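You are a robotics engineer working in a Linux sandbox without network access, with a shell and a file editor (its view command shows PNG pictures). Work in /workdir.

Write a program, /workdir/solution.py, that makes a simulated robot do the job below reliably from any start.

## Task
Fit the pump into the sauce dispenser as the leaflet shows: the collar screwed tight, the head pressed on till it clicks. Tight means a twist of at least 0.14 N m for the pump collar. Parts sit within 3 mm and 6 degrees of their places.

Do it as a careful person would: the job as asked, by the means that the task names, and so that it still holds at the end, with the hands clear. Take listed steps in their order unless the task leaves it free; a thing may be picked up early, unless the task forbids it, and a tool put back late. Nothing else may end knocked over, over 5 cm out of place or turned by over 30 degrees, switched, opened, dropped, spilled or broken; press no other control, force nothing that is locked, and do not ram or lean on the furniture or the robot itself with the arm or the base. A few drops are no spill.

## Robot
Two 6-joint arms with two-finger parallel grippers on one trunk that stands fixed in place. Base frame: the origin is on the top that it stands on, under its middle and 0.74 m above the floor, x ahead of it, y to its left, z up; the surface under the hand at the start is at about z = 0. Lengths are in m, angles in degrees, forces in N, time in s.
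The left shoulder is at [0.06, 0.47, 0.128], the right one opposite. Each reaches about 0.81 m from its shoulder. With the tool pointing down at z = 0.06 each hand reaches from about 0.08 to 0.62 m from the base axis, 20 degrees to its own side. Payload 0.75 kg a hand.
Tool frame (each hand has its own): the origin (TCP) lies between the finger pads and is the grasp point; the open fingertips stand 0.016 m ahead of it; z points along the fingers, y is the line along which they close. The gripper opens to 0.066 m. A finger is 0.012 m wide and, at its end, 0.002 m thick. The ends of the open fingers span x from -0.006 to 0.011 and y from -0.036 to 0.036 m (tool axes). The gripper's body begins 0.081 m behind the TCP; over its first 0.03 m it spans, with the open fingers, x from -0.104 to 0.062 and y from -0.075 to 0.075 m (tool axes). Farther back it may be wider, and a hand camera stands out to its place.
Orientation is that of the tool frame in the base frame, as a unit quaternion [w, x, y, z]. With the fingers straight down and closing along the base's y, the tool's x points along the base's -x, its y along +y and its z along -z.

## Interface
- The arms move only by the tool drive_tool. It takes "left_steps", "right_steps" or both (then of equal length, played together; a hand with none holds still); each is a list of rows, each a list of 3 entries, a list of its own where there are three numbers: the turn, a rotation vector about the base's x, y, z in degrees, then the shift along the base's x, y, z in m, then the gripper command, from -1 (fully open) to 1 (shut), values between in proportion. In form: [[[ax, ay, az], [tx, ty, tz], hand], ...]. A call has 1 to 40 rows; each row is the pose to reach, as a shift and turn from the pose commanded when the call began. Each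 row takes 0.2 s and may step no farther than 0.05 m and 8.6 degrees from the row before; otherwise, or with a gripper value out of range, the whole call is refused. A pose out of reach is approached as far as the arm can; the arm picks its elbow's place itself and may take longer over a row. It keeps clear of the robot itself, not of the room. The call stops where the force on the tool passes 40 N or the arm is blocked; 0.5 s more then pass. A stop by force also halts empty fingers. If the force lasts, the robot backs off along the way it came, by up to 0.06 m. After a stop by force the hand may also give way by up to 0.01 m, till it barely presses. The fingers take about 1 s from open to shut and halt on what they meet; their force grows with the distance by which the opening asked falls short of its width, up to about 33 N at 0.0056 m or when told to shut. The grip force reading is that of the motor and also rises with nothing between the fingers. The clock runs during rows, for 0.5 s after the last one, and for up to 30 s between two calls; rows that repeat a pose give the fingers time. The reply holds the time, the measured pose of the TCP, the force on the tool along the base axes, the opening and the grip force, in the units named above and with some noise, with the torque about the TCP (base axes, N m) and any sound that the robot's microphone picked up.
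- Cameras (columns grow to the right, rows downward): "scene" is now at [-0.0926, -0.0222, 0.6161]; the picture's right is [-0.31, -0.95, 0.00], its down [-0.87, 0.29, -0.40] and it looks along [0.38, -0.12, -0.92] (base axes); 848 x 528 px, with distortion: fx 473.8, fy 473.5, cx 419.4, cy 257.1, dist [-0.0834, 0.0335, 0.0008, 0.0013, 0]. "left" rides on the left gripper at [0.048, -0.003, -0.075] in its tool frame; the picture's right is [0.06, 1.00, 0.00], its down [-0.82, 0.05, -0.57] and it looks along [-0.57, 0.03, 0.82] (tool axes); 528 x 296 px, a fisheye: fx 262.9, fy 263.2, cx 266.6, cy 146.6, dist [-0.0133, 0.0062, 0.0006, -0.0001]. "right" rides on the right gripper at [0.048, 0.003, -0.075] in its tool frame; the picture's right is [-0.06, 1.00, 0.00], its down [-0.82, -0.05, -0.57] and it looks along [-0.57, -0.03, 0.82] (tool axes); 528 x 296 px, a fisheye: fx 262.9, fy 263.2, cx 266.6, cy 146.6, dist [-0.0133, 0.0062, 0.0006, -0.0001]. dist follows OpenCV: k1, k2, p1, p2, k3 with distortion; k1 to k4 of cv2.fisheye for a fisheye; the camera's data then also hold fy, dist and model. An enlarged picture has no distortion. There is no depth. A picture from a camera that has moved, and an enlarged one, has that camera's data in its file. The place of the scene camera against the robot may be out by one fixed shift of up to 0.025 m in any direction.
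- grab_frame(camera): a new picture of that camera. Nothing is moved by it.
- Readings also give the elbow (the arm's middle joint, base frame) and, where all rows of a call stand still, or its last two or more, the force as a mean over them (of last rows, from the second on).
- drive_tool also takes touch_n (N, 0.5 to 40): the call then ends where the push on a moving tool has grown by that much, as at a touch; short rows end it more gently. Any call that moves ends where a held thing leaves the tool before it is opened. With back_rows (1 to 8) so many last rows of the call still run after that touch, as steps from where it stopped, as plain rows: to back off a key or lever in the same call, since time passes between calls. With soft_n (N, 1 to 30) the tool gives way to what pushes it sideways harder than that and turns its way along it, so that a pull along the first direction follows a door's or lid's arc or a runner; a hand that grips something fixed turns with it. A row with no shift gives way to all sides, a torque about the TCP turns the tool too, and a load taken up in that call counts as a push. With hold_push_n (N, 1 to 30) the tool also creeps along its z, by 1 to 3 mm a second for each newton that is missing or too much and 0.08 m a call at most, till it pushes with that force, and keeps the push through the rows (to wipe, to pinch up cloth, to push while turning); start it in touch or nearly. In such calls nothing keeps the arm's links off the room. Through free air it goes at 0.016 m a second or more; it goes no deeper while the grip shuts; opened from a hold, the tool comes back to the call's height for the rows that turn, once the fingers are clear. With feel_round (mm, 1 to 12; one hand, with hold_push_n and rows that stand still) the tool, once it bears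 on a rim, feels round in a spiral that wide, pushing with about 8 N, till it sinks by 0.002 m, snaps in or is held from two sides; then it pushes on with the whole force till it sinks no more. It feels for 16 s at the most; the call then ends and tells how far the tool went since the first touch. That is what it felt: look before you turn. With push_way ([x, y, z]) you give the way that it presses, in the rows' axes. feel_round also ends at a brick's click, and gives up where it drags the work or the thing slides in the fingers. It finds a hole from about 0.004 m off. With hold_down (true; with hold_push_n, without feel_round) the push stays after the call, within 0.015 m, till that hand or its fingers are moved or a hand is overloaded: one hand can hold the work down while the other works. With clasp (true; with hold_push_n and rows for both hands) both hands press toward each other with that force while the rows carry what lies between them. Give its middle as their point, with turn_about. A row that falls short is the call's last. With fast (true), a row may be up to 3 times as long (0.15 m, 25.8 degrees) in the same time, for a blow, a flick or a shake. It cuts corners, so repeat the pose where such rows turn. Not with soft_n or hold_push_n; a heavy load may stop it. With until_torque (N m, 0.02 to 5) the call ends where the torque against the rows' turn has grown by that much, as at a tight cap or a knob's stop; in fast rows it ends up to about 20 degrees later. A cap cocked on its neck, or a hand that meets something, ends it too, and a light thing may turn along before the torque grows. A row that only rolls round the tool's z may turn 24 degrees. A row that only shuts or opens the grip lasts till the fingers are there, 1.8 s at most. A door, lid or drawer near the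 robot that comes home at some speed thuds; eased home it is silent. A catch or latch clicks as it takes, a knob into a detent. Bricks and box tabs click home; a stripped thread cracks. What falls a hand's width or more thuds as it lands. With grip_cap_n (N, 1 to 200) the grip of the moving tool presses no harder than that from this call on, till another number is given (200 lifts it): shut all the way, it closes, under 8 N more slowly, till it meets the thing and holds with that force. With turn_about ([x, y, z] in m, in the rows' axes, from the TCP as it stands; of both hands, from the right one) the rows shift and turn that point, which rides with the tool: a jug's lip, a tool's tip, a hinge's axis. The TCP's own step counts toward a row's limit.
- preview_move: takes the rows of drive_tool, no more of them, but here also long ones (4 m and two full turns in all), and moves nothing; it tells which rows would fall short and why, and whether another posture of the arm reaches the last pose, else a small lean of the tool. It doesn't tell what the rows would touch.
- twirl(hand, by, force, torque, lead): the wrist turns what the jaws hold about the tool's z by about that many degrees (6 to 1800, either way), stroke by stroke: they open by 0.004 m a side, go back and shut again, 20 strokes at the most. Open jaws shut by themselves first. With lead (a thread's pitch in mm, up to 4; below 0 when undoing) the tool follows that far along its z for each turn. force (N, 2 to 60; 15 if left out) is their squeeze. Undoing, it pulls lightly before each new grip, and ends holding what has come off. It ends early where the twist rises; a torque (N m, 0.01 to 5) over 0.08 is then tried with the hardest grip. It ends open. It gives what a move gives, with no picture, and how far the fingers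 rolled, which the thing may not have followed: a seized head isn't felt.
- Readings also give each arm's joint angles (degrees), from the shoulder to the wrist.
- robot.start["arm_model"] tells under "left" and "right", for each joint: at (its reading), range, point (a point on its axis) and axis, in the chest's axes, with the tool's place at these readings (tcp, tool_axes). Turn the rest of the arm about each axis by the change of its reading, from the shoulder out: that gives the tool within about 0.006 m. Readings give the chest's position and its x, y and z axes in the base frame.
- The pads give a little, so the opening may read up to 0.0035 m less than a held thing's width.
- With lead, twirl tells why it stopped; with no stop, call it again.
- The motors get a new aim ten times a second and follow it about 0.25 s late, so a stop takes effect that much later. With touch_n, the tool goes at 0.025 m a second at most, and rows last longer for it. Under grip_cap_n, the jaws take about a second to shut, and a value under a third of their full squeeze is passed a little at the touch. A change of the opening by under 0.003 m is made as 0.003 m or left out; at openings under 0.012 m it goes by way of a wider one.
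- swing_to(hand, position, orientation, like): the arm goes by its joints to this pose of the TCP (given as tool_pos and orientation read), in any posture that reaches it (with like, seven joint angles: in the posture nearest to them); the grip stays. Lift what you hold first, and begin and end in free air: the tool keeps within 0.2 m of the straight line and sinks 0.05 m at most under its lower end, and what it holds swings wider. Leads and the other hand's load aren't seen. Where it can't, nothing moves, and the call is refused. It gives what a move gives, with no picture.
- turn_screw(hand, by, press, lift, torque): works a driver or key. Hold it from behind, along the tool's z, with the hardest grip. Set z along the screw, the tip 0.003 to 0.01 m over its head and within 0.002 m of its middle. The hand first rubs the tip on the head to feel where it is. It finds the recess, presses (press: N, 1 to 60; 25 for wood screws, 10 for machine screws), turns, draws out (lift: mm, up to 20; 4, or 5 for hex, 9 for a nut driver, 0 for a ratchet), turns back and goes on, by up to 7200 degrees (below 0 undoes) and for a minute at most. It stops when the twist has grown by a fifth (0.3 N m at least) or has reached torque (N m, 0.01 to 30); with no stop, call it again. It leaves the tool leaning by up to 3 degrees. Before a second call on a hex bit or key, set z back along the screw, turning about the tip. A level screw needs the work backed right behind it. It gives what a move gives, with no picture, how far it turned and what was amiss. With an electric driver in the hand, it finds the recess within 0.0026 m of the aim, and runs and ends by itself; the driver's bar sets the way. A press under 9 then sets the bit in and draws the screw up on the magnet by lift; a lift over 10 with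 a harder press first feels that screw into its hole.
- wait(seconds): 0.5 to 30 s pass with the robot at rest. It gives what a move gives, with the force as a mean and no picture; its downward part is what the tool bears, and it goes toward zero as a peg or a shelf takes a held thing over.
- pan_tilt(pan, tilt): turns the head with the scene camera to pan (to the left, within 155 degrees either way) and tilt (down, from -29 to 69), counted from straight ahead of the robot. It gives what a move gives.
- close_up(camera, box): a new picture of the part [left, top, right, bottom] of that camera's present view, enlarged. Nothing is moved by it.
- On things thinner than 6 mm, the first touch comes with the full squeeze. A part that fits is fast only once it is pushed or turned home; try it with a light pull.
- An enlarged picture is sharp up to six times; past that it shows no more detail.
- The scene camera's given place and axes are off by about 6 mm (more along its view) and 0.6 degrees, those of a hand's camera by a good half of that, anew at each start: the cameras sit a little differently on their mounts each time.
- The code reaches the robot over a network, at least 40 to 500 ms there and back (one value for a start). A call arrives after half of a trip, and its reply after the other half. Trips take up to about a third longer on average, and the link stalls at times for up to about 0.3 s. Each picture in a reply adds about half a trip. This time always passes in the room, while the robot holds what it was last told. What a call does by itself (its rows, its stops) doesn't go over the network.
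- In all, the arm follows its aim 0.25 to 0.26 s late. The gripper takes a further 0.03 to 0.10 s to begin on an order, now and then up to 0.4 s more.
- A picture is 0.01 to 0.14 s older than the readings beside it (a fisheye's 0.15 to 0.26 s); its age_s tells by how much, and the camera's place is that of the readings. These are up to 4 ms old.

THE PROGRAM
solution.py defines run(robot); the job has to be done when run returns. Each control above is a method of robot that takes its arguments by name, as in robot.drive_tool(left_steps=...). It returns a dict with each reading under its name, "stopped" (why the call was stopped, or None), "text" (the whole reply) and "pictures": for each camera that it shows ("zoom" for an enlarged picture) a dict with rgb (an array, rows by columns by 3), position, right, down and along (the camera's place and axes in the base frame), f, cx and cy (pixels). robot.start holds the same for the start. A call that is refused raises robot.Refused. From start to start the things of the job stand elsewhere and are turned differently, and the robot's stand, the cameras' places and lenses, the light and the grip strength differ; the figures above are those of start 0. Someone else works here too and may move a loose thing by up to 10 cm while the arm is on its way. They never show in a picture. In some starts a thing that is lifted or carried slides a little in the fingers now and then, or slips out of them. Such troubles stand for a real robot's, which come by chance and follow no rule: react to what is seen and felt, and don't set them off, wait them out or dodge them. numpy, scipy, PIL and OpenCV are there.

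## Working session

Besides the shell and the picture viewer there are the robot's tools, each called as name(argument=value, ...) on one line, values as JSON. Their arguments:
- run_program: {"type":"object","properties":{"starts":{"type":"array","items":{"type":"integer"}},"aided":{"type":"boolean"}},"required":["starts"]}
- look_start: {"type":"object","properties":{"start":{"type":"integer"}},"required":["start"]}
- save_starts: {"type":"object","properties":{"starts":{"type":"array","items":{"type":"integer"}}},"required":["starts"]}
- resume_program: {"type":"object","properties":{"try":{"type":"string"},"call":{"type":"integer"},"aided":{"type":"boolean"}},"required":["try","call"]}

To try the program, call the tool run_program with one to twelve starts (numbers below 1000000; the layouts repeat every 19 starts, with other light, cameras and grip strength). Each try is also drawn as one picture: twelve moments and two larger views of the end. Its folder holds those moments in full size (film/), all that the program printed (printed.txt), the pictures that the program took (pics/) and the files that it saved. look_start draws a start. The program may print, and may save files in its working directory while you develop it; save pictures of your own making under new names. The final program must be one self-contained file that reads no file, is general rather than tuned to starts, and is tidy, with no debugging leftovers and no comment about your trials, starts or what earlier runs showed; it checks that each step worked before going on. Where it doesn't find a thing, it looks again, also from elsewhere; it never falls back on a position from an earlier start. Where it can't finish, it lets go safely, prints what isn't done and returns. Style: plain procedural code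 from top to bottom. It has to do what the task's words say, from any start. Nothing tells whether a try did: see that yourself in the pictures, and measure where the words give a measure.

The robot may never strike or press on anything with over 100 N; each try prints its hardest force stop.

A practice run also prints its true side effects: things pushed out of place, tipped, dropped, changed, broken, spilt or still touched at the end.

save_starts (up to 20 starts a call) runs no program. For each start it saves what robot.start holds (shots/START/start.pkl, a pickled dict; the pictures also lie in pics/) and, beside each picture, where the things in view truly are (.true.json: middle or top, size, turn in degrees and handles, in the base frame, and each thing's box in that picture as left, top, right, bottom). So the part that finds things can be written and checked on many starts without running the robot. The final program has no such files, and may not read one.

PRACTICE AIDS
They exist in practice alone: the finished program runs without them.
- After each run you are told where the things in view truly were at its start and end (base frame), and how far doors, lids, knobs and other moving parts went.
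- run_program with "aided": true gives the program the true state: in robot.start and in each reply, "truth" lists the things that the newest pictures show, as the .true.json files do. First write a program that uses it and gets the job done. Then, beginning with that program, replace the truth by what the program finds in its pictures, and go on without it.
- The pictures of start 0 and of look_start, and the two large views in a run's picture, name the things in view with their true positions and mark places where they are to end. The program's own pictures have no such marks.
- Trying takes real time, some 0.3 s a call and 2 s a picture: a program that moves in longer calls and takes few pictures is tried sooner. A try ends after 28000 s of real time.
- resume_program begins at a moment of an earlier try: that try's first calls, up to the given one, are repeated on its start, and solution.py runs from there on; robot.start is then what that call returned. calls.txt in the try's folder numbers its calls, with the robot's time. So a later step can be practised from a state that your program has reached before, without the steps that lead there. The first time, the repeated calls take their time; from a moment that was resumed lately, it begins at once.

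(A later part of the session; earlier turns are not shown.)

```bash
cd /workdir; ls; cat src/c_arm.py
```

```text
bak
build.sh
dev
pics
runs
shots
solution.py
src
start0


# -------------------------------------------------------------------- arms

UPPER_ARM, ELBOW_OFFSET, FOREARM, HAND_LENGTH = 0.3059, 11.31, 0.3, 0.1997
OPEN = 0.066
SLACK = np.array([0.19, 0.68, 0.47, 0.15, 0.25, 0.2])   # degrees by which friction holds each joint back


def take_readings(reply):
    """Keep a reply's readings; True if its call ran to the end."""
    now["reply"] = reply
    for hand in HANDS:
        w, x, y, z = reply[hand + "_orientation"]
        now["read"][hand] = frame(reply[hand + "_tool_pos"], Rotation.from_quat([x, y, z, w]).as_matrix())
    return not reply.get("stopped")


def skew(hand, angle):
    """How the tool truly lies from its reading, at an angle of the last joint."""
    return spin(-angle) @ now["skew"][hand] @ spin(angle)


def tool_pose(hand):
    """Where the tool truly is."""
    return now["read"][hand] @ skew(hand, joints_now(hand)[5])


def held_pose():
    return tool_pose(held["hand"]) @ held["pose"]


def as_read(hand, T):
    """What the readings say when the tool is truly at T."""
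    q = wrist_solution(hand, T @ inv(skew(hand, wrist_solution(hand, T)[5])))
    return T @ inv(skew(hand, q[5]))


def opening(hand):
    return now["reply"][hand + "_gripper_width"]


def gripping(hand, name):
    """Whether the fingers stand as wide as the part is, less what the pads give."""
    return abs(opening(hand) / MM + 1.2 - WAYS[name]["width"]) < 1.8


def holding(hand):
    return held.get("hand") == hand


def check_hold():
    """Report it if the fingers have lost their part. One that fell over the neck is looked for in its seat first."""
    name = held.get("name")
    if held and opening(held["hand"]) < WAYS[name]["width"] * MM / 2:
        if "dispenser" in things and offset(held_pose(), 0)[0] < 20:
            fitted[name] = rise(WAYS[name]["seat"] * MM)
        held.clear()
        need(False, f"the {name} has slipped out of the fingers")


def shoulder(hand):
    start = now["robot"].start
    return np.add(start["chest position"], start["arm_model"][hand]["point"][1])


def joints_now(hand):
    """The angles of the six joints that move, counted alike for both arms."""
    mirror = 1 if hand == "right" else -1
    return np.delete(now["reply"][hand + "_joint angles"], 2) * [mirror, 1, 1, mirror, 1, mirror]


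def reading_at(hand, q):
    """The elbow's place and the tool's pose as they are read at six joint angles."""
    elbow = shoulder(hand) + UPPER_ARM * (rz(q[0]) @ ry(q[1] + ELBOW_OFFSET))[:, 2]
    fore = rz(q[0]) @ ry(q[1] + q[2])
    rotation = fore @ rz(q[3]) @ ry(q[4]) @ rz(q[5])
    return elbow, frame(elbow + FOREARM * fore[:, 2] + HAND_LENGTH * rotation[:, 2], rotation)


def arm_at(hand, q):
    """The elbow's place and the tool's true pose at six joint angles."""
    elbow, T = reading_at(hand, q)
    return elbow, T @ skew(hand, q[5])


def wrist_solution(hand, T):
    """Joint angles that give a reading, with the elbow up and the wrist bent down."""
    wrist = T[:3, 3] - HAND_LENGTH * T[:3, 2] - shoulder(hand)
    d = np.clip(norm(wrist), 0.02, UPPER_ARM + FOREARM - 1e-5)
    lean = np.degrees(np.arctan2(norm(wrist[:2]), wrist[2]))
    upper, fore = (np.degrees(np.arccos((a * a + d * d - b * b) / (2 * a * d)))
                   for a, b in ((UPPER_ARM, FOREARM), (FOREARM, UPPER_ARM)))
    W = (rz(bearing(wrist)) @ ry(lean + fore)).T @ T[:3, :3]
    return np.array([bearing(wrist), lean - upper - ELBOW_OFFSET, upper + fore + ELBOW_OFFSET,
                     bearing(W[:, 2]), angle_between(W[:, 2], UP), bearing([-W[2, 0], W[2, 1]])])


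def joints_for(hand, T):
    """Joint angles for a tool pose, away from their limits; None if there are none."""
    q = wrist_solution(hand, as_read(hand, T))
    within = (q > [-165, -98, 27, -140, 12, -168]) & (q < [165, 66, 166, 140, 123, 168])
    return q if within.all() else None


def hand_spheres(width):
    """Spheres (x, y, z, radius in the tool frame) that cover the gripper."""
    spheres = [(0.003, s * (width / 2 + 0.8 * r), z, r) for s in (1, -1)
               for z, r in ((0.011, 0.005), (0, 0.008), (-0.015, 0.012), (-0.035, 0.017), (-0.06, 0.021))]
    spheres += [(x, y, -0.099, 0.02) for x in (-0.03, 0.007, 0.044) for y in np.linspace(-0.057, 0.057, 5)]
    spheres += [(x, y, z, 0.02) for x in (-0.058, -0.086) for y in (-0.025, 0.025) for z in (-0.099, -0.13)]
    return np.array(spheres + [(0.048, 0, -0.08, 0.014)] + [(0, 0, z, 0.045) for z in (-0.135, -0.17, -0.2)])


def fixed_parts():
    """The camera's mast, its foot and the feet of the arms."""
    mast = dict(step=40, tubes=[(0, 17, 0, 560)]), frame([0.016, 0, 0], ry(-16.4))
    plate = dict(step=20, rings=[(56, 38)], tubes=[(0, 50, 0, 38), (0, 45, 0, 65)]), np.eye(4)
    foot = dict(step=20, rings=[(110, 15)], lines=polygon((-215, -60, 0), (-215, 60, 0), (-215, 0, 70)),
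                tubes=[(0, 105, 0, 15), (0, 65, 0, 165)], hulls=[box((-205, -50, 0), (0, 50, 70))])
    return [mast, plate] + [(foot, frame(shoulder(hand) * [1, 1, 0])) for hand in HANDS]


def furnishings(*without):
    """Everything that stands on the table, as (shape, pose)."""
    found = fixed_parts()
    for name, T in things.items():
        if name not in without:
            found += placed(model_of(name), T)
    return [(shape, at) for shape, at in found if not any(shape is SHAPES.get(name) for name in without)]


def obstacles(*without):
    """The furnishings as (shape, inverse pose)."""
    return [(shape, inv(T)) for shape, T in furnishings(*without)]


def clearance(hand, q, around, width=OPEN, load=None, fingertips=True):
    """How far (m) the arm, and the load (points in the tool frame), stay from the table and the obstacles."""
    elbow, T = arm_at(hand, q)
    spheres = hand_spheres(width)[0 if fingertips else 10:]
    if load is not None:
        spheres = np.vstack([spheres, np.column_stack([load, np.zeros(len(load))])])
    wrist = T[:3, 3] - HAND_LENGTH * T[:3, 2]
    points = np.vstack([apply(T, spheres[:, :3]), np.linspace(wrist, elbow, 7)[1:]])
    radii = np.r_[spheres[:, 3], np.full(6, 0.035)]
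    fine = radii < 0.009
    gaps = [distance_to(shape, apply(back, points) / MM) * MM - radii + 0.004 * fine for shape, back in around]
    upper_arm = np.linspace(shoulder(hand), elbow, 8)[:6]
    folded = norm(points[:len(spheres), None] - upper_arm, axis=2).min(1) - spheres[:, 3] - 0.03
    return min(np.min(gaps), folded.min(), (points[:, 2] - radii + 0.02 * fine).min())


def rows_for(hand, steps):
    """Steps (turn matrix, shift) as the robot takes them."""
    return {hand + "_steps": [[rotvec(rotation).tolist(), list(map(float, shift)), now["grip"][hand]]
                              for rotation, shift in steps]}


def send(hand, steps, **options):
    """Play steps (turn matrix, shift) from the commanded pose; False if the move was stopped."""
    sag = now["aim"][hand] @ now["read"][hand][:3, :3].T
    done = take_readings(now["robot"].drive_tool(**rows_for(hand, steps), **options))
    now["aim"][hand] = turn(rotvec(steps[-1][0] @ now["aim"][hand] if done else sag @ now["read"][hand][:3, :3]))
    if not done:
        now["ordered"][hand] = wrist_solution(hand, now["read"][hand])
    check_hold()
    return done


def drive(hand, poses, **options):
    """Run through poses a row apart and come to rest, leading each joint by its slack; False if stopped."""
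    q = wrist_solution(hand, now["read"][hand])
    lead = np.clip(now["ordered"][hand] - q, -SLACK, SLACK)
    orders = [reading_at(hand, q + lead)[1]]
    for T in poses + poses[-1:]:
        last, q = q, wrist_solution(hand, as_read(hand, T))
        lead = np.clip(lead + SLACK * (q - last) / 0.025, -SLACK, SLACK)
        orders += line(orders[-1], reading_at(hand, q + lead)[1], 0.047, 8.2)
    now["ordered"][hand] = q + lead
    sag = now["aim"][hand] @ orders[0][:3, :3].T
    for i in range(0, len(orders) - 1, 40):
        if not send(hand, [(sag @ T[:3, :3] @ now["aim"][hand].T, T[:3, 3] - orders[i][:3, 3])
                           for T in orders[i + 1:i + 41]], **options):
            return False
    return True


def line(a, b, step, angle=5):
    """Poses from a to b, at most a step (m) and an angle apart."""
    shift, swing = b[:3, 3] - a[:3, 3], rotvec(b[:3, :3] @ a[:3, :3].T)
    n = int(max(norm(shift) / step, norm(swing) / angle)) + 1
    return [frame(a[:3, 3] + shift * k / n, turn(swing * k / n) @ a[:3, :3]) for k in range(1, n + 1)]


def glide(hand, T, step=0.015):
    """Move the tool straight to T."""
    return drive(hand, line(tool_pose(hand), T, step))


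def settle(hand, T, sideways=0.6, height=1.5):
    """Bring the tool to T, and take out what the joints' friction leaves, to within so many mm."""
    moved = glide(hand, T)
    for _ in range(5):
        at = tool_pose(hand)
        shift, swing = T[:3, 3] - at[:3, 3], rotvec(T[:3, :3] @ at[:3, :3].T)
        if not moved or (norm(shift[:2]) < sideways * MM and abs(shift[2]) < height * MM and norm(swing) < 0.7):
            break
        moved = drive(hand, [frame(at[:3, 3] + (0.8 * shift).clip(-0.004, 0.004),
                                   turn((0.7 * swing).clip(-2, 2)) @ at[:3, :3])])
    return moved


def bear_down(hand, T, depth):
    """Lower the command by a depth (m), and steer the yielding arm back onto the line and the lean of T."""
    at = tool_pose(hand)
    goal = frame(at[:3, 3] + (T[:3, 3] - at[:3, 3]) * [0.7, 0.7, 0] - depth * UP, T[:3, :3])
    return drive(hand, line(at, goal, 0.002))


def lower(hand, T):
    """Lower the tool to T by short steps, pushing only lightly on what holds it up, and take that push off again."""
    ahead = 0
    while ahead < 0.014 and tool_pose(hand)[2, 3] > T[2, 3] + 0.0015:
        height = tool_pose(hand)[2, 3]
        depth = np.clip(height - T[2, 3], 0.003, 0.005)
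        if not bear_down(hand, T, depth):
            return
        ahead += depth - (height - tool_pose(hand)[2, 3])
    if ahead > 0.009:
        bear_down(hand, T, 0.007 - ahead)


def set_grip(hand, width, force=200):
    """Move the fingers to a width (m), squeezing with no more than a force (N)."""
    now["grip"][hand] = float(np.clip(1 - 2 * width / OPEN, -1, 1))
    send(hand, [(np.eye(3), np.zeros(3))] * 2, grip_cap_n=force)


def joint_path(hand, stations):
    """Joint angles, a row apart, through the stations."""
    path = []
    for a, b in zip(stations, stations[1:]):
        fine = [arm_at(hand, q)[1] for q in np.linspace(a, b, 9)]
        rows = max(max(norm(U[:3, 3] - V[:3, 3]) / 0.038, norm(rotvec(U[:3, :3] @ V[:3, :3].T)) / 7.5)
                   for U, V in zip(fine, fine[1:]))
        path += list(np.linspace(a, b, int(8 * rows) + 2)[1:])
    return path


def inward(hand, T):
    """The level direction from T to the hand's shoulder."""
    return unit((shoulder(hand) - T[:3, 3]) * [1, 1, 0])


def raised(hand, T, height, draw):
    """Joint angles for T lifted to a height and drawn in toward the shoulder, by more where the arm is too short."""
    for more in (0, 0.04, 0.08, 0.13, 0.2, -0.05, -0.1):
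        q = joints_for(hand, frame(UP * (height - T[2, 3]) + (draw + more) * inward(hand, T)) @ T)
        if q is not None:
            return q
    return None


def route(hand, q_from, q_to, load=None, width=OPEN):
    """The shortest of a few paths between two postures that keeps clear of things, or else the clearest."""
    around = obstacles()
    ends = [(arm_at(hand, q)[1], q) for q in (q_from, q_to)]
    wanted = min([0.025] + [clearance(hand, q, around, width, load) - 0.002 for _, q in ends])
    best = (-1, None)
    for draw, height in product((0, 0.1, 0.24), (0, 0.2, 0.25, 0.3, 0.36, 0.42)):
        over = [raised(hand, T, height, draw) for T, _ in ends if T[2, 3] < height - 0.01]
        path = joint_path(hand, [q_from] + [q for q in over if q is not None] + [q_to])
        gap = min(clearance(hand, q, around, width, load) for q in path)
        if gap >= wanted:
            return path
        best = max(best, (gap, path), key=lambda b: b[0])
    return best[1] if best[0] > 0 else None


def travel(hand, T):
    """Take the tool, and what it holds, to T through free air; False if it didn't get there."""
    goal = joints_for(hand, T)
    if goal is None:
        return False
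    now["goal"] = hand, goal
    for _ in range(2):
        load = extent(model_of(held["name"]), held["pose"])[::20] if holding(hand) else None
        path = route(hand, joints_now(hand), goal, load, opening(hand))
        if path is None or not drive(hand, [arm_at(hand, q)[1] for q in path]):
            return False
        at = tool_pose(hand)
        if norm(at[:3, 3] - T[:3, 3]) < 0.02 and norm(rotvec(at[:3, :3] @ T[:3, :3].T)) < 6:
            return True
    return False


def within_reach(hand, T):
    """Whether the robot itself finds that the arm gets to T, and a little nearer in, without meeting its body."""
    path = route(hand, joints_now(hand), joints_for(hand, rise(0.045) @ T))
    if path is None:
        return False
    poses = [reading_at(hand, q)[1] for q in path[::-(len(path) // 30 + 1)][::-1]]
    poses += [as_read(hand, frame(draw * inward(hand, T)) @ T) for draw in (0, 0.008)]
    at = now["read"][hand]
    steps = [(U[:3, :3] @ at[:3, :3].T, U[:3, 3] - at[:3, 3]) for U in poses]
    return "fall short" not in now["robot"].preview_move(**rows_for(hand, steps))["text"]


def tool_rotation(heading, pitch):
    """Fingers down and closing level, tipped forward by pitch along a heading."""
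    return rz(heading) @ ry(180 - pitch)


def park(hand):
    """Take a hand out of the way, high on its own side."""
    T = frame(shoulder(hand) * [1, 1, 0] + [0.24, 0, 0.35], tool_rotation(0, 0))
    return norm(tool_pose(hand)[:3, 3] - T[:3, 3]) < 0.03 or travel(hand, T)
```

```bash
cd /workdir; cat src/f_steps.py
```

```text
# ------------------------------------------------------ the hands' own eyes

def sight(hand, name, T, span):
    """A free-standing part as the hand's camera sees it near T."""
    picture = picture_of(hand, extent(model_of(name), T), span)
    around = in_the_way(name, "block")
    if name in things and abs(things[name][2, 3] - HOLE) < 1e-6:
        around.append((SHAPES["block"], T @ rise(-HOLE)))
    doubt = (0.6 * span / MM, 0.6 * span / MM, 8 if T[2, 2] < 0.5 else 1 if name == "spring" else 2, 8)
    seen, quality = match(model_of(name), T, picture, span, doubt, around)
    if quality < SEEN:
        things.pop(name, None)
    need(quality >= SEEN, f"the {name} is not where it was")
    return seen


def see_held(picture=None):
    """Measure how the part lies in the fingers.

    The spring's distance shows badly, and hardly at all against the dispenser. As a part slides along
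    its own axis, that distance is taken from where the axis has crossed the pads so far.
    """
    name, hand, T = held["name"], held["hand"], held_pose()
    distrust = 0 if name != "spring" else 0.5 if picture is None else 1
    picture = picture or picture_of(hand, extent(model_of(name), T), 0.012)
    pads = apply(T, WAYS[name]["height"] * MM * UP)
    ray = unit(pads - picture["T"][:3, 3])
    for span, doubt in ((0.005, (3, 3, 1.5, 3)), (0.015, (8, 8, 12, 12))):
        seen, quality = match(model_of(name), T, picture, span, doubt, in_the_way(name))
        if quality >= SEEN:
            across = ray - seen[:3, 2] * (ray @ seen[:3, 2])
            farther = (pads - seen[:3, 3]) @ across / (ray @ across)
            held["pose"] = inv(tool_pose(hand)) @ frame(distrust * farther * ray) @ seen
            return
    need(False, f"the {name} does not show clearly in the fingers")


def see_dispenser(hand, span):
    """Look at the dispenser, and at the part in the hand, and correct the hand's readings by it."""
    model, T = model_of("dispenser"), things["dispenser"]
    points = extent(model, T)
    if holding(hand):
        points = np.vstack([points, extent(model_of(held["name"]), held_pose())])
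    picture = picture_of(hand, points[points[:, 2] > 0.08], span)
    need(picture, "the dispenser is out of the hand's view")
    if holding(hand):
        see_held(picture)
    around = in_the_way("dispenser")
    seen, quality = match(model, T, picture, span, (5, 5, 1, 1), around) if hand in now["checked"] else (T, 0)
    if quality < 0.8:
        farther, better = match(model, T, picture, max(span, 0.02), (15, 15, 4, 4), around)
        if better > quality + 0.08:
            seen, quality = farther, better
    need(quality >= SEEN and register(hand, seen, T), "the dispenser is not where it was")
    now["checked"].add(hand)


def check_hand(hand):
    """Find out how far a hand's readings are off, from a look at the dispenser."""
    if hand not in now["checked"]:
        need(go_and_look(viewpoints(on_dispenser(150)[:3, 3], 0.22, [hand])), "the hand can't look at the dispenser")
        see_dispenser(hand, 0.03)


def offset(T, height, yaw=0):
    """How a pose lies from one on the dispenser's axis: sideways and in height (mm), in tilt and turn (degrees)."""
    D = inv(on_dispenser(height, yaw)) @ T
    return norm(D[:2, 3]) / MM, D[2, 3] / MM, angle_between(D[:3, 2], UP), bearing(D[:3, 0])


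def see_part(hand, name, T):
    """The pose of a part that was left on the dispenser, near T or stuck above it; None if it does not show there."""
    model, around = model_of(name), in_the_way(name)
    seen, quality = match(model, T, picture_of(hand, extent(model, T), 0.015), 0.006, (1, 6, 1.5, 8), around)
    if quality < SEEN:
        poses = [T] + [T @ frame(up * MM * UP, turn([tip, 0, 0])) for up, tip in WAYS[name]["stuck"]]
        picture = picture_of(hand, np.vstack([extent(model, pose) for pose in poses]), 0.02)
        seen, quality = max((match(model, pose, picture, 0.02, (8, 15, 10, 20), around) for pose in poses),
                            key=lambda found: found[1])
    return seen if quality >= SEEN else None


def spout_fits(camera, T):
    """From starts all round, how well the spout of the head at T matches for a camera, and its turn from the label."""
    body, spout = (dict(SHAPES["head"], hulls=[], **without) for without in (dict(rods=[]), dict(rings=[], tubes=[])))
    model, expected, yaws = model_of("dispenser"), things["dispenser"], range(0, 360, 3)
    points, headless, around = extent(model, expected), model[:-1], in_the_way("dispenser", "head")
    picture = picture_of(camera, points[points[:, 2] > 0.1], 0.01)
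    seen, quality = match(headless, expected, picture, 0.01, (5, 5, 1, 3), around + [(body, T)])
    if quality < SEEN:
        return np.zeros((len(yaws), 2))
    around += placed(headless, seen)
    T, _ = match([(body, np.eye(4))], seen @ inv(expected) @ T, picture, 0.004, (1, 2, 1, 0.1), around)
    fits = [fit([(spout, np.eye(4))], T @ spin(yaw), picture, (0.3, 0.3, 0.3, 2), around + [(body, T)], (6, 4, 2))
            for yaw in yaws]
    return np.array([(quality, bearing((inv(seen) @ pose)[:3, 0])) for pose, quality in fits])


def see_spout(T):
    """The head's pose, turned to where its spout is. Its round body fits at any turn, so two cameras have to agree."""
    near = spout_fits(now["hand"], T)
    park(now["hand"])
    far = spout_fits("scene", T)
    best = np.argmax(near[:, 0] + far[:, 0])
    quality, yaw = max(tuple(near[best]), tuple(far[best]))
    return T @ spin(yaw - offset(T, 0)[3]) if quality > SEEN else T


def find_label():
    """Turn the dispenser's pose so that its -y face is the one with the label, which the spout is to stand over."""
    T = things["dispenser"]
    picture = picture_of("scene", extent(model_of("dispenser"), T), 0.05)
    if picture and read_label(picture):
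        return
    for side in (1, -1):
        point, outward = apply(T, [0, 0.08 * side, 0.06]), side * T[:3, 1]
        views = [(cost, hand, V) for cost, hand, V in viewpoints(point, 0.28, free_hands())
                 if unit((V @ now["mount"][hand])[:3, 3] - point) @ outward > 0.33]
        hand = go_and_look(views)
        if hand:
            see_dispenser(hand, 0.03)
            if read_label(picture_of(hand, np.array([point]), 0.08)):
                return
    need(False, "the label can't be made out")


# ------------------------------------------------------------ handling parts

def close_in(name, hand, grasp, T):
    """Bring the open fingers round a part that stands at T, under the hand's eye, and shut them; its pose."""
    park(HANDS[hand == "left"])
    now["hand"] = hand
    set_grip(hand, OPEN)
    need(travel(hand, pick_poses(T @ grasp)[0]), f"the hand can't get to the {name}")
    seen = sight(hand, name, T, 0.025)
    need(norm(seen[:3, 3] - T[:3, 3]) < 0.025, f"the {name} has been moved")
    now["touched"].add(name)
    need(settle(hand, seen @ grasp @ rise(-0.028), 1.5, 3), "the hand has met something")
    seen = sight(hand, name, seen, 0.008)
    for _ in range(3):
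        need(settle(hand, seen @ grasp, 0.8, 1.0), "the hand has met something")
        seen = sight(hand, name, seen, 0.005)
        error = np.abs((inv(tool_pose(hand)) @ seen @ grasp)[:3, 3]) / MM
        if (error < [2, 1.3, 2]).all():
            break
    need((error < [5, 4, 6]).all(), f"the fingers don't get round the {name}")
    set_grip(hand, 0)
    need(gripping(hand, name), f"the fingers have not closed on the {name}")
    return seen


def lift(hand):
    """Raise the tool straight up, till what it holds is clear of the table and of the dispenser's stack."""
    height = 0.045
    if held and "dispenser" in things and offset(held_pose(), 0)[0] < 40:
        height = max(0.02, WAYS[held["name"]]["clear"] * MM + 0.004 - held_pose()[2, 3])
    settle(hand, rise(height) @ tool_pose(hand), 4, 3)


def take(name):
    """Pick a part up, and see how it lies in the fingers."""
    find(name)
    hand, grasp = best_grip(name, things[name])
    check_hand(hand)
    seen = close_in(name, hand, grasp, things[name])
    held.update(name=name, hand=hand, pose=inv(tool_pose(hand)) @ seen)
    del things[name]
    lift(hand)
    see_held()


def let_go(hand, name):
    """Open the fingers and draw them back along their own length."""
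    held.clear()
    set_grip(hand, WAYS[name]["width"] * MM + 0.013)
    glide(hand, tool_pose(hand) @ rise(-0.05), 0.012)
    set_grip(hand, OPEN)


def centre(height, yaw):
    """Bring the held part onto the dispenser's axis at a height, looking after each move."""
    hand = held["hand"]
    for limit in (0.8, 0.8, 1.0, 1.2, 1.6):
        need(settle(hand, on_dispenser(height, yaw) @ inv(held["pose"]), 0.5), "the part has met something")
        see_dispenser(hand, 0.005)
        sideways, up, tilt, _ = offset(held_pose(), height, yaw)
        if sideways < limit and abs(up) < 2 + 2 * limit and tilt < 2 * limit:
            return
    need(False, "the part can't be centred")


def sink(name, yaw):
    """Lower the centred part to where it is let go.

    If it catches on the way it is centred anew, and taken to be nearer to the camera and farther off by turns.
    """
    hand, way = held["hand"], WAYS[name]
    for farther in (-3.5, 7, -10, 13, -6.5):
        lower(hand, on_dispenser(way["release"], yaw) @ inv(held["pose"]))
        see_dispenser(hand, 0.005)
        if offset(held_pose(), way["release"])[1] < 6:
            return
        ray = unit(apply(inv(tool_pose(hand)), on_dispenser(160)[:3, 3]) - now["mount"][hand][:3, 3])
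        held["pose"] = frame(farther * MM * ray) @ held["pose"]
        centre(way["centred"][-1], yaw)
    need(False, f"the {name} does not go in")


def set_down():
    """Stand the part that a hand holds, if there is one, on a free place on the table."""
    for T in free_places(held["hand"], inv(held["pose"]))[:3] if held else ():
        name, hand, goal = held["name"], held["hand"], T @ inv(held["pose"])
        if travel(hand, rise(0.045) @ goal):
            settle(hand, rise(0.012) @ goal)
            lower(hand, rise(-0.006) @ goal)
            things[name] = T
            let_go(hand, name)
            return


def bring(name):
    """Take the part, bring it to the dispenser and centre it over its place; its turn there."""
    if len(now["troubles"]) == 3:
        set_down()
    if not held:
        take(name)
    hand, way = held["hand"], WAYS[name]
    cost, yaw = best_seat(name, hand, inv(held["pose"]), obstacles())
    if cost == np.inf:
        set_down()
    need(cost < np.inf, f"the {name} has to be taken anew")
    need(travel(hand, place_poses(name, hand, yaw, inv(held["pose"]))[0]), "the hand can't get to the dispenser")
    see_dispenser(hand, 0.025)
    need(settle(hand, on_dispenser(way["clear"], yaw) @ inv(held["pose"]), 2, 3), "the part has met something")
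    for height in way["centred"]:
        centre(height, yaw)
    return yaw


def reject(name, seen, fresh):
    """Report that a part is out of place. One that was just handled gets a second look, before it is taken again."""
    if not fresh:
        del fitted[name]
        if seen is not None:
            things[name] = seen
    need(False, f"the {name} is not to be seen in its place" if seen is None else f"the {name} sits amiss")


def inspect(name, fresh):
    """See how a fitted part lies: from where the hand is that has just handled it, or else from other sides."""
    T, near = things["dispenser"] @ fitted[name], fresh and name != "spring"
    for hand in [now["hand"]] * near + sorted(HANDS, key=lambda other: other != now["hand"]):
        if near or go_and_look(viewpoints(on_dispenser(150)[:3, 3], 0.16, [hand], (0, 6, 12))):
            see_dispenser(hand, 0.015 if near else 0.03)
            seen = see_part(hand, name, T)
            if seen is not None:
                now["hand"] = hand
                return seen
        near = False
    reject(name, None, fresh)


# ---------------------------------------------------------------- the steps

TWIST = 0.26   # N m: enough over the 0.14 asked for to cover the error of the reading


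def leave(name):
    """Let go of a part that has been set in."""
    fitted[name] = rise(WAYS[name]["seat"] * MM)
    let_go(held["hand"], name)


def fit_part(name):
    """Set a part on the dispenser and see that it sits."""
    survey()
    fresh = name not in fitted
    if fresh:
        sink(name, bring(name))
        leave(name)
    seen = inspect(name, fresh)
    sideways, up, tilt, _ = offset(seen, WAYS[name]["seat"])
    if sideways > 2.5 or abs(up) > (8 if name == "spring" else 3.5) or tilt > 5:
        reject(name, seen, fresh)


def twist(hand):
    """The torque (N m) with which the last joint turns the tool clockwise."""
    return -now["read"][hand][:3, 2] @ now["reply"][hand + "_ft_torque"]


def roll(hand, angle):
    """Turn the command by an angle about the tool's z; False if stopped."""
    return send(hand, [(turn(now["aim"][hand][:, 2] * angle), np.zeros(3))] * 3)


def tighten(hand, friction):
    """Turn the gripped collar on by small steps, with a firmer and firmer grip, till it bears the full twist."""
    for force in (12, 16, 22):
        set_grip(hand, 0, force)
        for _ in range(6):
            if not (roll(hand, 1.5) and gripping(hand, "collar")):
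                return False
            if twist(hand) - friction > TWIST:
                return True
    return False


def collar_height(hand):
    """Look at the dispenser and measure how far down the collar has got."""
    see_dispenser(hand, 0.006)
    seen = see_part(hand, "collar", things["dispenser"] @ fitted["collar"])
    need(seen is not None, "the collar is not to be seen on the neck")
    fitted["collar"] = rise(offset(seen, 0)[1] * MM)
    return fitted["collar"][2, 3] / MM


def screw_collar():
    """Run the collar down the neck by strokes, the last one slowly, and tighten it with a fresh grip."""
    survey()
    ways = stroke_plans()
    need(ways, "neither hand can turn the collar")
    _, hand, pitch, first, arc = ways[0]
    check_hand(hand)
    park(HANDS[hand == "left"])
    now["hand"] = hand

    def pose(angle):
        return things["dispenser"] @ fitted["collar"] @ grasp_for("collar", first - angle, pitch)

    def descent(angle):
        return rise(-THREAD * MM * angle / 360)

    set_grip(hand, OPEN)
    need(travel(hand, rise(0.05) @ pose(0)), "the hand can't get to the collar")
    see_dispenser(hand, 0.028)
    settle(hand, rise(0.035) @ pose(0), 1.5, 3)
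    snug = False
    for _ in range(1700 // arc + 6):
        last = collar_height(hand) - THREAD * arc / 360 < COLLAR_HOME + 1
        angles = np.linspace(3, arc, arc // (4 if last else 7) + 1)[1:]
        need(settle(hand, pose(0), 1.0), "the hand has met something")
        roll(hand, 3)
        friction = twist(hand)
        set_grip(hand, 0, 12 if last else 8)
        need(gripping(hand, "collar"), "the fingers have not closed on the collar")
        tight = snug and tighten(hand, friction)
        lead = np.interp(joints_now(hand)[2], (55, 75), (0.0055, 0.003))   # a stretched arm lags more behind the thread
        stroke = [rise(-lead) @ descent(angle) @ pose(angle) for angle in angles]
        stopped = not snug and not drive(hand, stroke, until_torque=0.12)
        turned = angles[np.argmin([norm(rotvec(T[:3, :3] @ tool_pose(hand)[:3, :3].T)) for T in stroke])]
        set_grip(hand, OPEN)
        if tight:
            break
        fitted["collar"] = descent(turned) @ fitted["collar"]
        snug = stopped or (not snug and fitted["collar"][2, 3] / MM < COLLAR_HOME + 0.8)
        drive(hand, [pose(angle) for angle in np.linspace(turned, 0, int(turned // 7) + 2)[1:]])
    glide(hand, rise(0.05) @ tool_pose(hand), 0.012)
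    need(tight, "the collar does not come tight")
    need(collar_height(hand) < COLLAR_HOME + 2.2, "the collar has stopped short of its seat")
    fitted["collar"] = rise(COLLAR_HOME * MM)


def press(hand, depth):
    """Bear down till the head clicks or the tool has sunk by a depth (m), and take the load off again."""
    T, pressed, clicked = tool_pose(hand), 0, False
    while pressed < 0.11 and not clicked and tool_pose(hand)[2, 3] > T[2, 3] - depth:
        moved = bear_down(hand, T, 0.004)
        clicked = any(sound in str(now["reply"].get("heard")) for sound in ("snap", "click"))
        pressed += 0.004
        if not moved:
            return clicked
    ahead = pressed - (T[2, 3] - tool_pose(hand)[2, 3]) - 0.005
    for _ in range(3 if ahead > 0 else 0):
        bear_down(hand, T, -ahead / 3)
    return clicked


def right_head(seen, angle, press_it):
    """Turn the head on its stem by an angle and, if asked, press on its top with the fingertips."""
    hand, grasp = best_grip("head", seen)
    check_hand(hand)
    axis = frame(close_in("head", hand, grasp, seen)[:3, 3])
    settle(hand, axis @ spin(angle) @ inv(axis) @ tool_pose(hand), 1.5, 3)
    gripped = tool_pose(hand)
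    let_go(hand, "head")
    if press_it:
        set_grip(hand, 0.014)
        settle(hand, rise(0.026) @ gripped, 1)
        press(hand, 0.02)
        glide(hand, gripped @ rise(-0.05), 0.012)
        set_grip(hand, OPEN)


def fit_head():
    """Press the head onto the stem till it clicks, and see that it is down with its spout over the label."""
    survey()
    find_label()
    seat, fresh = WAYS["head"]["seat"], "head" not in fitted
    if fresh:
        bring("head")
        if not press(held["hand"], (offset(held_pose(), seat)[1] + 3) * MM):
            see_dispenser(held["hand"], 0.008)
            need(offset(held_pose(), seat)[1] < 8, "the head has not gone onto the stem")
        leave("head")
    for _ in range(4):
        seen = see_spout(inspect("head", fresh))
        sideways, up, tilt, yaw = offset(seen, seat)
        if sideways > 5 or up > 7 or tilt > 5:
            reject("head", seen, fresh)
        if up < 2.5 and abs(yaw) < 3:
            return
        right_head(seen, -yaw, up > 2)
        fresh = True
    need(False, "the head does not sit as it should")
```

```bash
cd /workdir; cat src/g_run.py; cat src/a_base.py; cat src/z_debug.py
```

```text
# ------------------------------------------------------------------ the job

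def begin(robot):
    """Take in the first readings. The hands start with their command square to the base's axes, and sag from it."""
    for record in (now, things, fitted, held):
        record.clear()
    pictures = robot.start["pictures"]
    now.update(robot=robot, read={}, grip=dict.fromkeys(HANDS, -1.0), skew=dict.fromkeys(HANDS, np.eye(4)),
               scene_error=np.eye(4), scene_stated=stated_pose(pictures["scene"]), checked=set(), hand="left",
               touched=set(), troubles=[], goal=(None, None))
    take_readings(robot.start)
    now["aim"] = {hand: turn(rotvec(now["read"][hand][:3, :3].round())) for hand in HANDS}
    now["ordered"] = {hand: wrist_solution(hand, now["read"][hand]) for hand in HANDS}
    now["mount"] = {hand: inv(now["read"][hand]) @ stated_pose(pictures[hand]) for hand in HANDS}


def calibrate():
    """Check the three cameras against the robot's own body, and clear the scene camera's view."""
    for hand in HANDS:
        calibrated = calibrate_mount(hand)
        park(hand)
        need(calibrated or calibrate_mount(hand), f"the {hand} camera does not show the fingers")
    take_readings(now["robot"].pan_tilt(pan=0, tilt=69))
    whole_scene()
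    need(calibrate_scene(), "the scene camera does not show the foot of its mast")


def back_off():
    """After trouble: get the working hand free. It keeps a part that it holds, unless that is down on its seat."""
    hand = now["hand"]
    now["checked"].discard(hand)
    if not held:
        set_grip(hand, OPEN)
    elif "dispenser" in things:
        sideways, up, _, _ = offset(held_pose(), WAYS[held["name"]]["seat"])
        if sideways < 12 and up < 8:
            leave(held["name"])
    if tool_pose(hand)[2, 3] < 0.25:
        lift(hand)


def attempt(step, *arguments):
    """Carry out a step, beginning it again after trouble; True if it has worked."""
    now["troubles"].clear()
    for _ in range(6):
        try:
            if now["troubles"]:
                back_off()
            step(*arguments)
            return True
        except (RuntimeError, now["robot"].Refused) as trouble:
            print(f"Trouble: {trouble}.")
            now["troubles"].append(now["goal"])
    return False


def clear_hands():
    """Leave nothing in the hands, and take them away from the work."""
    set_down()
    for hand in HANDS:
        need(park(hand), f"the {hand} hand can't get out of the way")
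    need(not held, "there is no place to set the part down")


def run(robot):
    """Do the steps in the leaflet's order, as far as they work, and end with the hands clear."""
    begin(robot)
    steps = [("checking the cameras", calibrate),
             ("putting the barrel in", fit_part, "barrel"),
             ("putting the spring in", fit_part, "spring"),
             ("putting the plunger in", fit_part, "plunger"),
             ("putting the collar on", fit_part, "collar"),
             ("screwing the collar tight", screw_collar),
             ("pressing the head on", fit_head)]
    while steps and attempt(*steps[0][1:]):
        steps.pop(0)
    left_over = [step[0] for step in steps]
    if left_over:
        attempt(back_off)
    if not attempt(clear_hands):
        left_over.append("clearing the hands")
    if left_over:
        print("Not done: " + ", ".join(left_over) + ".")
    else:
        print("The pump is fitted: the collar is tight and the head has clicked on.")
"""Fit the pump into the sauce dispenser: barrel, spring, plunger, collar, head.

The things are found with the scene camera and measured by fitting the edges of
their shapes to enlarged pictures. Each part is taken and set in under the eye
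of the hand's camera, which sees the part and its seat in the same picture, so
that the errors of the arm's readings cancel.

Poses are 4 x 4 matrices in metres; shapes are in millimetres, z up from the foot.
"""
from itertools import product

import cv2
import numpy as np
from scipy.spatial.transform import Rotation

MM = 0.001
HANDS = ("left", "right")
UP = np.array([0.0, 0.0, 1.0])
inv = np.linalg.inv
norm = np.linalg.norm

now = {}       # the robot, its last reply, what the hands do and hold, the corrections of readings
things = {}    # name -> pose, for everything that stands free in the room
fitted = {}    # name -> pose on the dispenser, for the parts that are in
held = {}      # of the part in a hand: its name, the hand, and its pose in the tool frame


def need(condition, trouble):
    if not condition:
        raise RuntimeError(trouble)


# ---------------------------------------------------------------- geometry

def unit(v):
    return v / (norm(v, axis=-1, keepdims=True) + 1e-12)


def frame(position=(0, 0, 0), rotation=np.eye(3)):
    T = np.eye(4)
    T[:3, :3], T[:3, 3] = rotation, position
    return T


def turn(vector):
    return Rotation.from_rotvec(vector, degrees=True).as_matrix()


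def rotvec(rotation):
    return Rotation.from_matrix(rotation).as_rotvec(degrees=True)


def rz(angle):
    c, s = np.cos(np.radians(angle)), np.sin(np.radians(angle))
    return np.array([[c, -s, 0], [s, c, 0], [0, 0, 1]])


def ry(angle):
    c, s = np.cos(np.radians(angle)), np.sin(np.radians(angle))
    return np.array([[c, 0, s], [0, 1, 0], [-s, 0, c]])


def spin(angle):
    return frame(rotation=rz(angle))


def rise(height):
    return frame(UP * height)


def apply(T, points):
    return np.asarray(points) @ T[:3, :3].T + T[:3, 3]


def bearing(vector):
    return np.degrees(np.arctan2(vector[1], vector[0]))


def wrap(angle):
    return (angle + 180) % 360 - 180


def angle_between(a, b):
    return np.degrees(np.arccos(np.clip(unit(a) @ unit(b), -1, 1)))


def with_axis(T, axis):
    """The pose T, tipped the shortest way till its z lies along axis."""
    return frame(T[:3, 3], turn(unit(np.cross(T[:3, 2], axis)) * angle_between(T[:3, 2], axis)) @ T[:3, :3])


# ------------------------------------------------------------------ shapes
# rings (radius, z), lines (from, to) and rods (from, to, radius) give edges, sampled every
# step; tubes (bore, radius, foot, top) and hulls (half-spaces) are the solid; grain is the
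# finest detail that the shape is true to.

def hull(*planes):
    """A convex solid, from planes (a, b, c, d) that keep it within a x + b y + c z < d."""
    planes = np.array(planes, float)
    return planes / norm(planes[:, :3], axis=1, keepdims=True)


def box(low, high):
    return hull(*np.column_stack([np.vstack([np.eye(3), -np.eye(3)]), np.r_[high, np.negative(low)]]))


def polygon(*corners):
    return list(zip(corners, corners[1:] + corners[:1]))


def rectangle(x, y, z):
    return polygon((-x, -y, z), (x, -y, z), (x, y, z), (-x, y, z))


def fingers(width):
    """The two fingers and the gripper's body, in the tool frame."""
    y = width / MM / 2
    lines, hulls = [], [box((-50, -75, -200), (40, 75, -81))]
    for s in (1, -1):
        lines += [((8.2, s * y, 15.8), end) for end in ((-2.1, s * y, 15.8), (13.8, s * (y + 10.3), -10))]
        lines += [((-2.1, s * y, 15.8), (-10.9, s * (y + 1.5), -20))]
        hulls.append(hull((0, -s, 0, -y - 0.5), (0, s, 0.5, y + 11.5), (0, s, 0, y + 42), (1, 0, 0.21, 12.3),
                          (-1, 0, 0.24, 6.5), (0, 0, 1, 16.5), (0, 0, -1, 81)))
    return dict(step=0.5, lines=lines, hulls=hulls)


SHAPES = {
    "dispenser": dict(step=2, lines=rectangle(62, 75, 102), rings=[(22, 102), (22, 118.8), (16.7, 120)],
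                      tubes=[(15.5, 22, 102, 118.8)], hulls=[box((-62, -75, 0), (62, 75, 102))]),
    "block": dict(step=3, lines=rectangle(95, 32, 36), hulls=[box((-95, -32, 0), (95, 32, 36))]),
    "leaflet": dict(step=8, grain=1.5,
                    lines=[((x, -93, 2), (x, 53, 265)) for x in (-211, -101, -1, 100, 210)]
                    + [((-210, y, z), (210, y, z)) for y, z in ((-93, 2), (-25, 124), (53, 265))],
                    hulls=[hull((0, -263, 146, 24751), (1, 0, 0, 210), (-1, 0, 0, 211), (0, 1, 0, 97),
                                (0, 0, 1, 265), (0, 0, -1, 0))]),
    "barrel": dict(step=1.2, rings=[(6, 0), (14.75, 43.8), (20, 92), (20, 95), (16, 112), (13, 112), (11.5, 110.6)],
                   tubes=[(0, 6, 0, 40), (0, 14.75, 43.8, 48), (11.5, 14.75, 48, 92), (11.5, 20, 92, 95),
                          (11.5, 16, 95, 111.9)]),
    "spring": dict(step=1, grain=0.35, rings=[(9.6, 0.9), (9.6, 38.9), (8.2, 38.2)], tubes=[(8, 9.85, 2, 38)]),
    "plunger": dict(step=0.7, rings=[(11.1, 1), (11.1, 14.2), (11.1, 16.1), (11.1, 21), (6.5, 48.5), (4.5, 56.8),
                                     (3.3, 58)],
                    tubes=[(0, 11.1, 1, 21), (0, 6.5, 21, 48.5), (0, 4.5, 48.5, 56.8)]),
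    "collar": dict(step=1.2, rings=[(25.7, 0), (26.3, 36.75), (25.15, 38), (7, 38)],
                   tubes=[(22.5, 25.7, 0, 4), (22.5, 26.5, 4, 33), (7, 26.3, 33, 36.75), (7, 25.15, 36.75, 38)]),
    "head": dict(step=1, rings=[(17, 0), (17, 21.4), (14.5, 24)], rods=[((0, -20, 16.5), (0, -58, 15), 4.5)],
                 tubes=[(0, 17, 0, 21.4), (0, 14.5, 21.4, 24)], hulls=[box((-3, -72, 12), (3, 0, 18))]),
}


def distance_to(shape, points):
    """A lower bound on the distance (mm) from points to a shape's solid."""
    found = [(points @ h[:, :3].T - h[:, 3]).max(1) for h in shape.get("hulls", ())]
    for _, radius, foot, top in shape.get("tubes", ()):
        side = norm(points[:, :2], axis=1) - radius
        end = np.maximum(foot - points[:, 2], points[:, 2] - top)
        found.append(np.minimum(np.maximum(side, end), 0) + np.hypot(np.maximum(side, 0), np.maximum(end, 0)))
    return np.min(found, axis=0)


def hidden(shape, points, eye):
    """Which points the shape's solid hides from the eye."""
    ray = eye - points
    ray = np.where(np.abs(ray) < 1e-9, 1e-9, ray)
    skin = 0.15
    out = np.zeros(len(points), bool)
    for bore, radius, foot, top in shape.get("tubes", ()):
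        ends = np.clip(np.sort((np.array([foot + skin, top - skin]) - points[:, 2:]) / ray[:, 2:]), 0, 1)
        nearest = np.clip(-(points[:, :2] * ray[:, :2]).sum(1) / (ray[:, :2] ** 2).sum(1), *ends.T)
        r = [norm(points[:, :2] + t[:, None] * ray[:, :2], axis=1) for t in (nearest, *ends.T)]
        out |= (ends[:, 1] > ends[:, 0]) & (r[0] < radius - skin) & (np.maximum(r[1], r[2]) > bore + skin)
    for h in shape.get("hulls", ()):
        rate = ray @ h[:, :3].T + 1e-12
        t = (h[:, 3] - skin - points @ h[:, :3].T) / rate
        out |= np.where(rate < 0, t, 0).max(1).clip(0) < np.where(rate > 0, t, 1).min(1).clip(None, 1)
    return out


def curves(shape, eye):
    """Points and tangents along the edges and limbs of a shape, as seen from the eye."""
    step, points, tangents = shape["step"], [], []
    for radius, z in shape.get("rings", ()):
        a = np.linspace(0, 2 * np.pi, int(2 * np.pi * radius / step) + 6, endpoint=False)
        points.append(np.column_stack([radius * np.cos(a), radius * np.sin(a), np.full(len(a), z)]))
        tangents.append(np.column_stack([-np.sin(a), np.cos(a), 0 * a]))
    lines = [np.array(ends, float) for ends in shape.get("lines", ())]
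    rods = [((0, 0, foot), (0, 0, top), radius) for _, radius, foot, top in shape.get("tubes", ())]
    for a, b, radius in rods + shape.get("rods", []):
        ends = np.array([a, b], float)
        along = unit(ends[1] - ends[0])
        out = eye - ends[0] - along * ((eye - ends[0]) @ along)
        c = radius / (norm(out) + 1e-9)
        if c < 0.98:
            lines += [ends + radius * (unit(out) * c + s * np.cross(along, unit(out)) * np.sqrt(1 - c * c))
                      for s in (1, -1)]
    for a, b in lines:
        n = int(norm(b - a) / step) + 1
        points.append(a + np.outer((np.arange(n) + 0.5) / n, b - a))
        tangents.append(np.tile(unit(b - a), (n, 1)))
    return np.vstack(points), np.vstack(tangents)


def extent(model, T):
    """Points (m) that span a model: a list of (shape, pose within the model)."""
    return np.vstack([apply(T @ at, curves(shape, np.array([900.0, 0, 400]))[0] * MM) for shape, at in model])


def model_of(name):
    """A thing as a list of (shape, pose within it); the dispenser comes with the parts that show on it."""
    parts = [(SHAPES[part], at) for part, at in fitted.items() if name == "dispenser" and part != "spring"]
    return [(SHAPES[name], np.eye(4))] + parts


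def placed(model, T):
    return [(shape, T @ at) for shape, at in model]


# ---- development hooks
import json, pickle, time, traceback
from PIL import Image
np.set_printoptions(precision=4,suppress=True,linewidth=200)
DBG={'n':0,'t0':time.time()}
_print=print
_log=open('log.txt','a')
def print(*a,**k):
    _print(*a,**k,file=_log); _log.flush()
    if a and isinstance(a[0],str) and a[0].startswith(DBG.get('echo',('Not done','The pump','Trouble'))): _print(*a)
def label(model):
    return '+'.join(next((k for k,v in SHAPES.items() if v is s),'other')[:4] for s,_ in model)
def mmv(v): return np.round(np.array(v)*1e3,1).tolist()
_match=match
def match(model,T,picture,span,doubt,blockers=()):
    t=time.process_time(); U,q=_match(model,T,picture,span,doubt,blockers)
    if picture is not None:
        DBG['n']+=1
        pickle.dump(dict(jpg=cv2.imencode('.jpg',picture['rgb'],[1,95])[1],model=model,T=T,U=U,q=q,span=span,doubt=doubt,blockers=blockers,name=label(model),cam={k:picture[k] for k in('T','f','cx','cy','camera')}),open('ov_%03d.pkl'%DBG['n'],'wb'))
    print('    m#%d'%DBG['n'],picture and picture['camera'],label(model),'q %.2f'%q,'d',mmv(U[:3,3]-T[:3,3]),'rot',rotvec(U[:3,:3]@T[:3,:3].T).round(1).tolist(),'t=%.0f'%now['reply']['time'],'(%.1fs)'%(time.process_time()-t))
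    return U,q
class Spy:
    def __init__(s,r): s.r=r; s.start=r.start; s.Refused=r.Refused; s.n=0
    def __getattr__(s,k):
        def f(**kw):
            s.n+=1; r=getattr(s.r,k)(**kw)
            if r.get('truth'): DBG['truth']=r['truth']
            with open('calls.pkl','ab') as out: pickle.dump((s.n,k,kw,{a:b for a,b in r.items() if a!='pictures'}),out)
            extra={a:b for a,b in r.items() if a not in s.start and a not in('truth',) and 'joints allow' not in a and 'of its own' not in a and 'mean force' not in a and a!='stops so far' and k!='preview_move'}
            if extra or r.get('stopped'): print('  call',s.n,k,r.get('stopped'),extra)
            return r
        return f
def truth(name):
    for t in DBG.get('truth') or ():
        if name in t['name']: return [t[k] for k in('centre','yaw','tilt','foot_top_z')]
def traced(name,after=None,before=False):
    f=globals()[name]
    def g(*a,**k):
        args=[x for x in a if isinstance(x,(str,int,float))]
        if before: print('>',name,args,'call',now['robot'].n,'t=%.0f real=%.0f'%(now['reply']['time'],time.time()-DBG['t0']))
        r=f(*a,**k)
        if after: print('  <',name,args,after(r,*a))
        return r
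    globals()[name]=g
def state(hand):
    r=now['reply']; return 'p %s F %s tw %.3f w %.1f/%.0f q6 %.0f'%(mmv(tool_pose(hand)[:3,3]),r[hand+'_contact_force'],twist(hand),opening(hand)*1e3,r[hand+'_finger_force'],r[hand+'_joint angles'][-1])
def rel(T):
    D=inv(things['dispenser'])@T; return 'rel %s tilt %s yaw %.1f'%(mmv(D[:3,3]),np.degrees(D[:2,2]).round(1),bearing(D[:,0]))
def snapshot():
    pickle.dump(dict(now={k:v for k,v in now.items() if k not in('robot','reply')},things=things,fitted=fitted,held=held,start=now['robot'].start),open('state_%d.pkl'%now['robot'].n,'wb'))
    return ''
for n in ('fit_part','screw_collar','fit_head','take','bring','set_down','check_hand','back_off','find_label','press','right_head','let_go','inspect','sink'): traced(n,before=True)
traced('survey',lambda r:{k:mmv(v[:3,3])+[round(bearing(v[:,0]))] for k,v in things.items()})
traced('attempt',lambda r,*a:(r,snapshot()))
traced('best_grip',lambda r,n,T:(r[0],round(angle_between(r[1][:3,2],-UP)),joints_for(r[0],T@r[1]).round().tolist()))
traced('within_reach',lambda r,*a:r)
traced('stroke_plans',lambda r:r[:1])
traced('see_dispenser',lambda r,h,s:(rel(held_pose()) if held else '')+' skew %s %s '%(mmv(now['skew'][h][:3,3]),rotvec(now['skew'][h][:3,:3]).round(1))+state(h)+(' TRUTH %s'%truth(held['name']) if held and DBG.get('truth') else ''))
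traced('lower',lambda r,h,T:'err %s '%mmv(tool_pose(h)[:3,3]-T[:3,3])+state(h))
traced('see_part',lambda r,h,n,z:(None if r is None else rel(r),truth(n)))
traced('close_in',lambda r,n,h,g,T:'err %s %s '%(mmv((inv(tool_pose(h))@r@g)[:3,3]),rotvec((inv(tool_pose(h))@r@g)[:3,:3]).round(1))+state(h))
traced('roll',lambda r,h,a:state(h)); traced('bear_down',lambda r,h,*a:state(h)+' lean %s'%np.degrees(tool_pose(h)[:2,2]).round(1))
def _top(r):
    o=r[np.argsort(-r[:,0])]; other=[x for x in o if abs(wrap(x[1]-o[0][1]))>3]
    return np.round(o[0],2).tolist(),np.round(other[0],2).tolist() if other else None
traced('spout_fits',lambda r,c,T:_top(r)); traced('see_spout',lambda r,T:(rel(r),truth('head'),truth('dispenser')))
traced('read_label',lambda r,p:(r,bearing(things['dispenser'][:,0])))
_travel=travel
def travel(h,T):
    r=_travel(h,T)
    if not r: print('  travel FAILED',h,mmv(T[:3,3]),state(h))
    return r
_run=run
def run(robot):
    try: _run(Spy(robot))
    except Exception as e: print(traceback.format_exc()); _print("CRASH",repr(e))
    print('end real=%.0f'%(time.time()-DBG['t0']),'calls',now['robot'].n,'t',now['reply']['time'])
def resume(robot,path):
    S=pickle.load(open(path,'rb')); robot=Spy(robot); first=robot.start; robot.start=S['start']
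    now.update(S['now'],robot=robot); things.update(S['things']); fitted.update(S['fitted']); held.update(S['held']); take_readings(first)
    return robot
```

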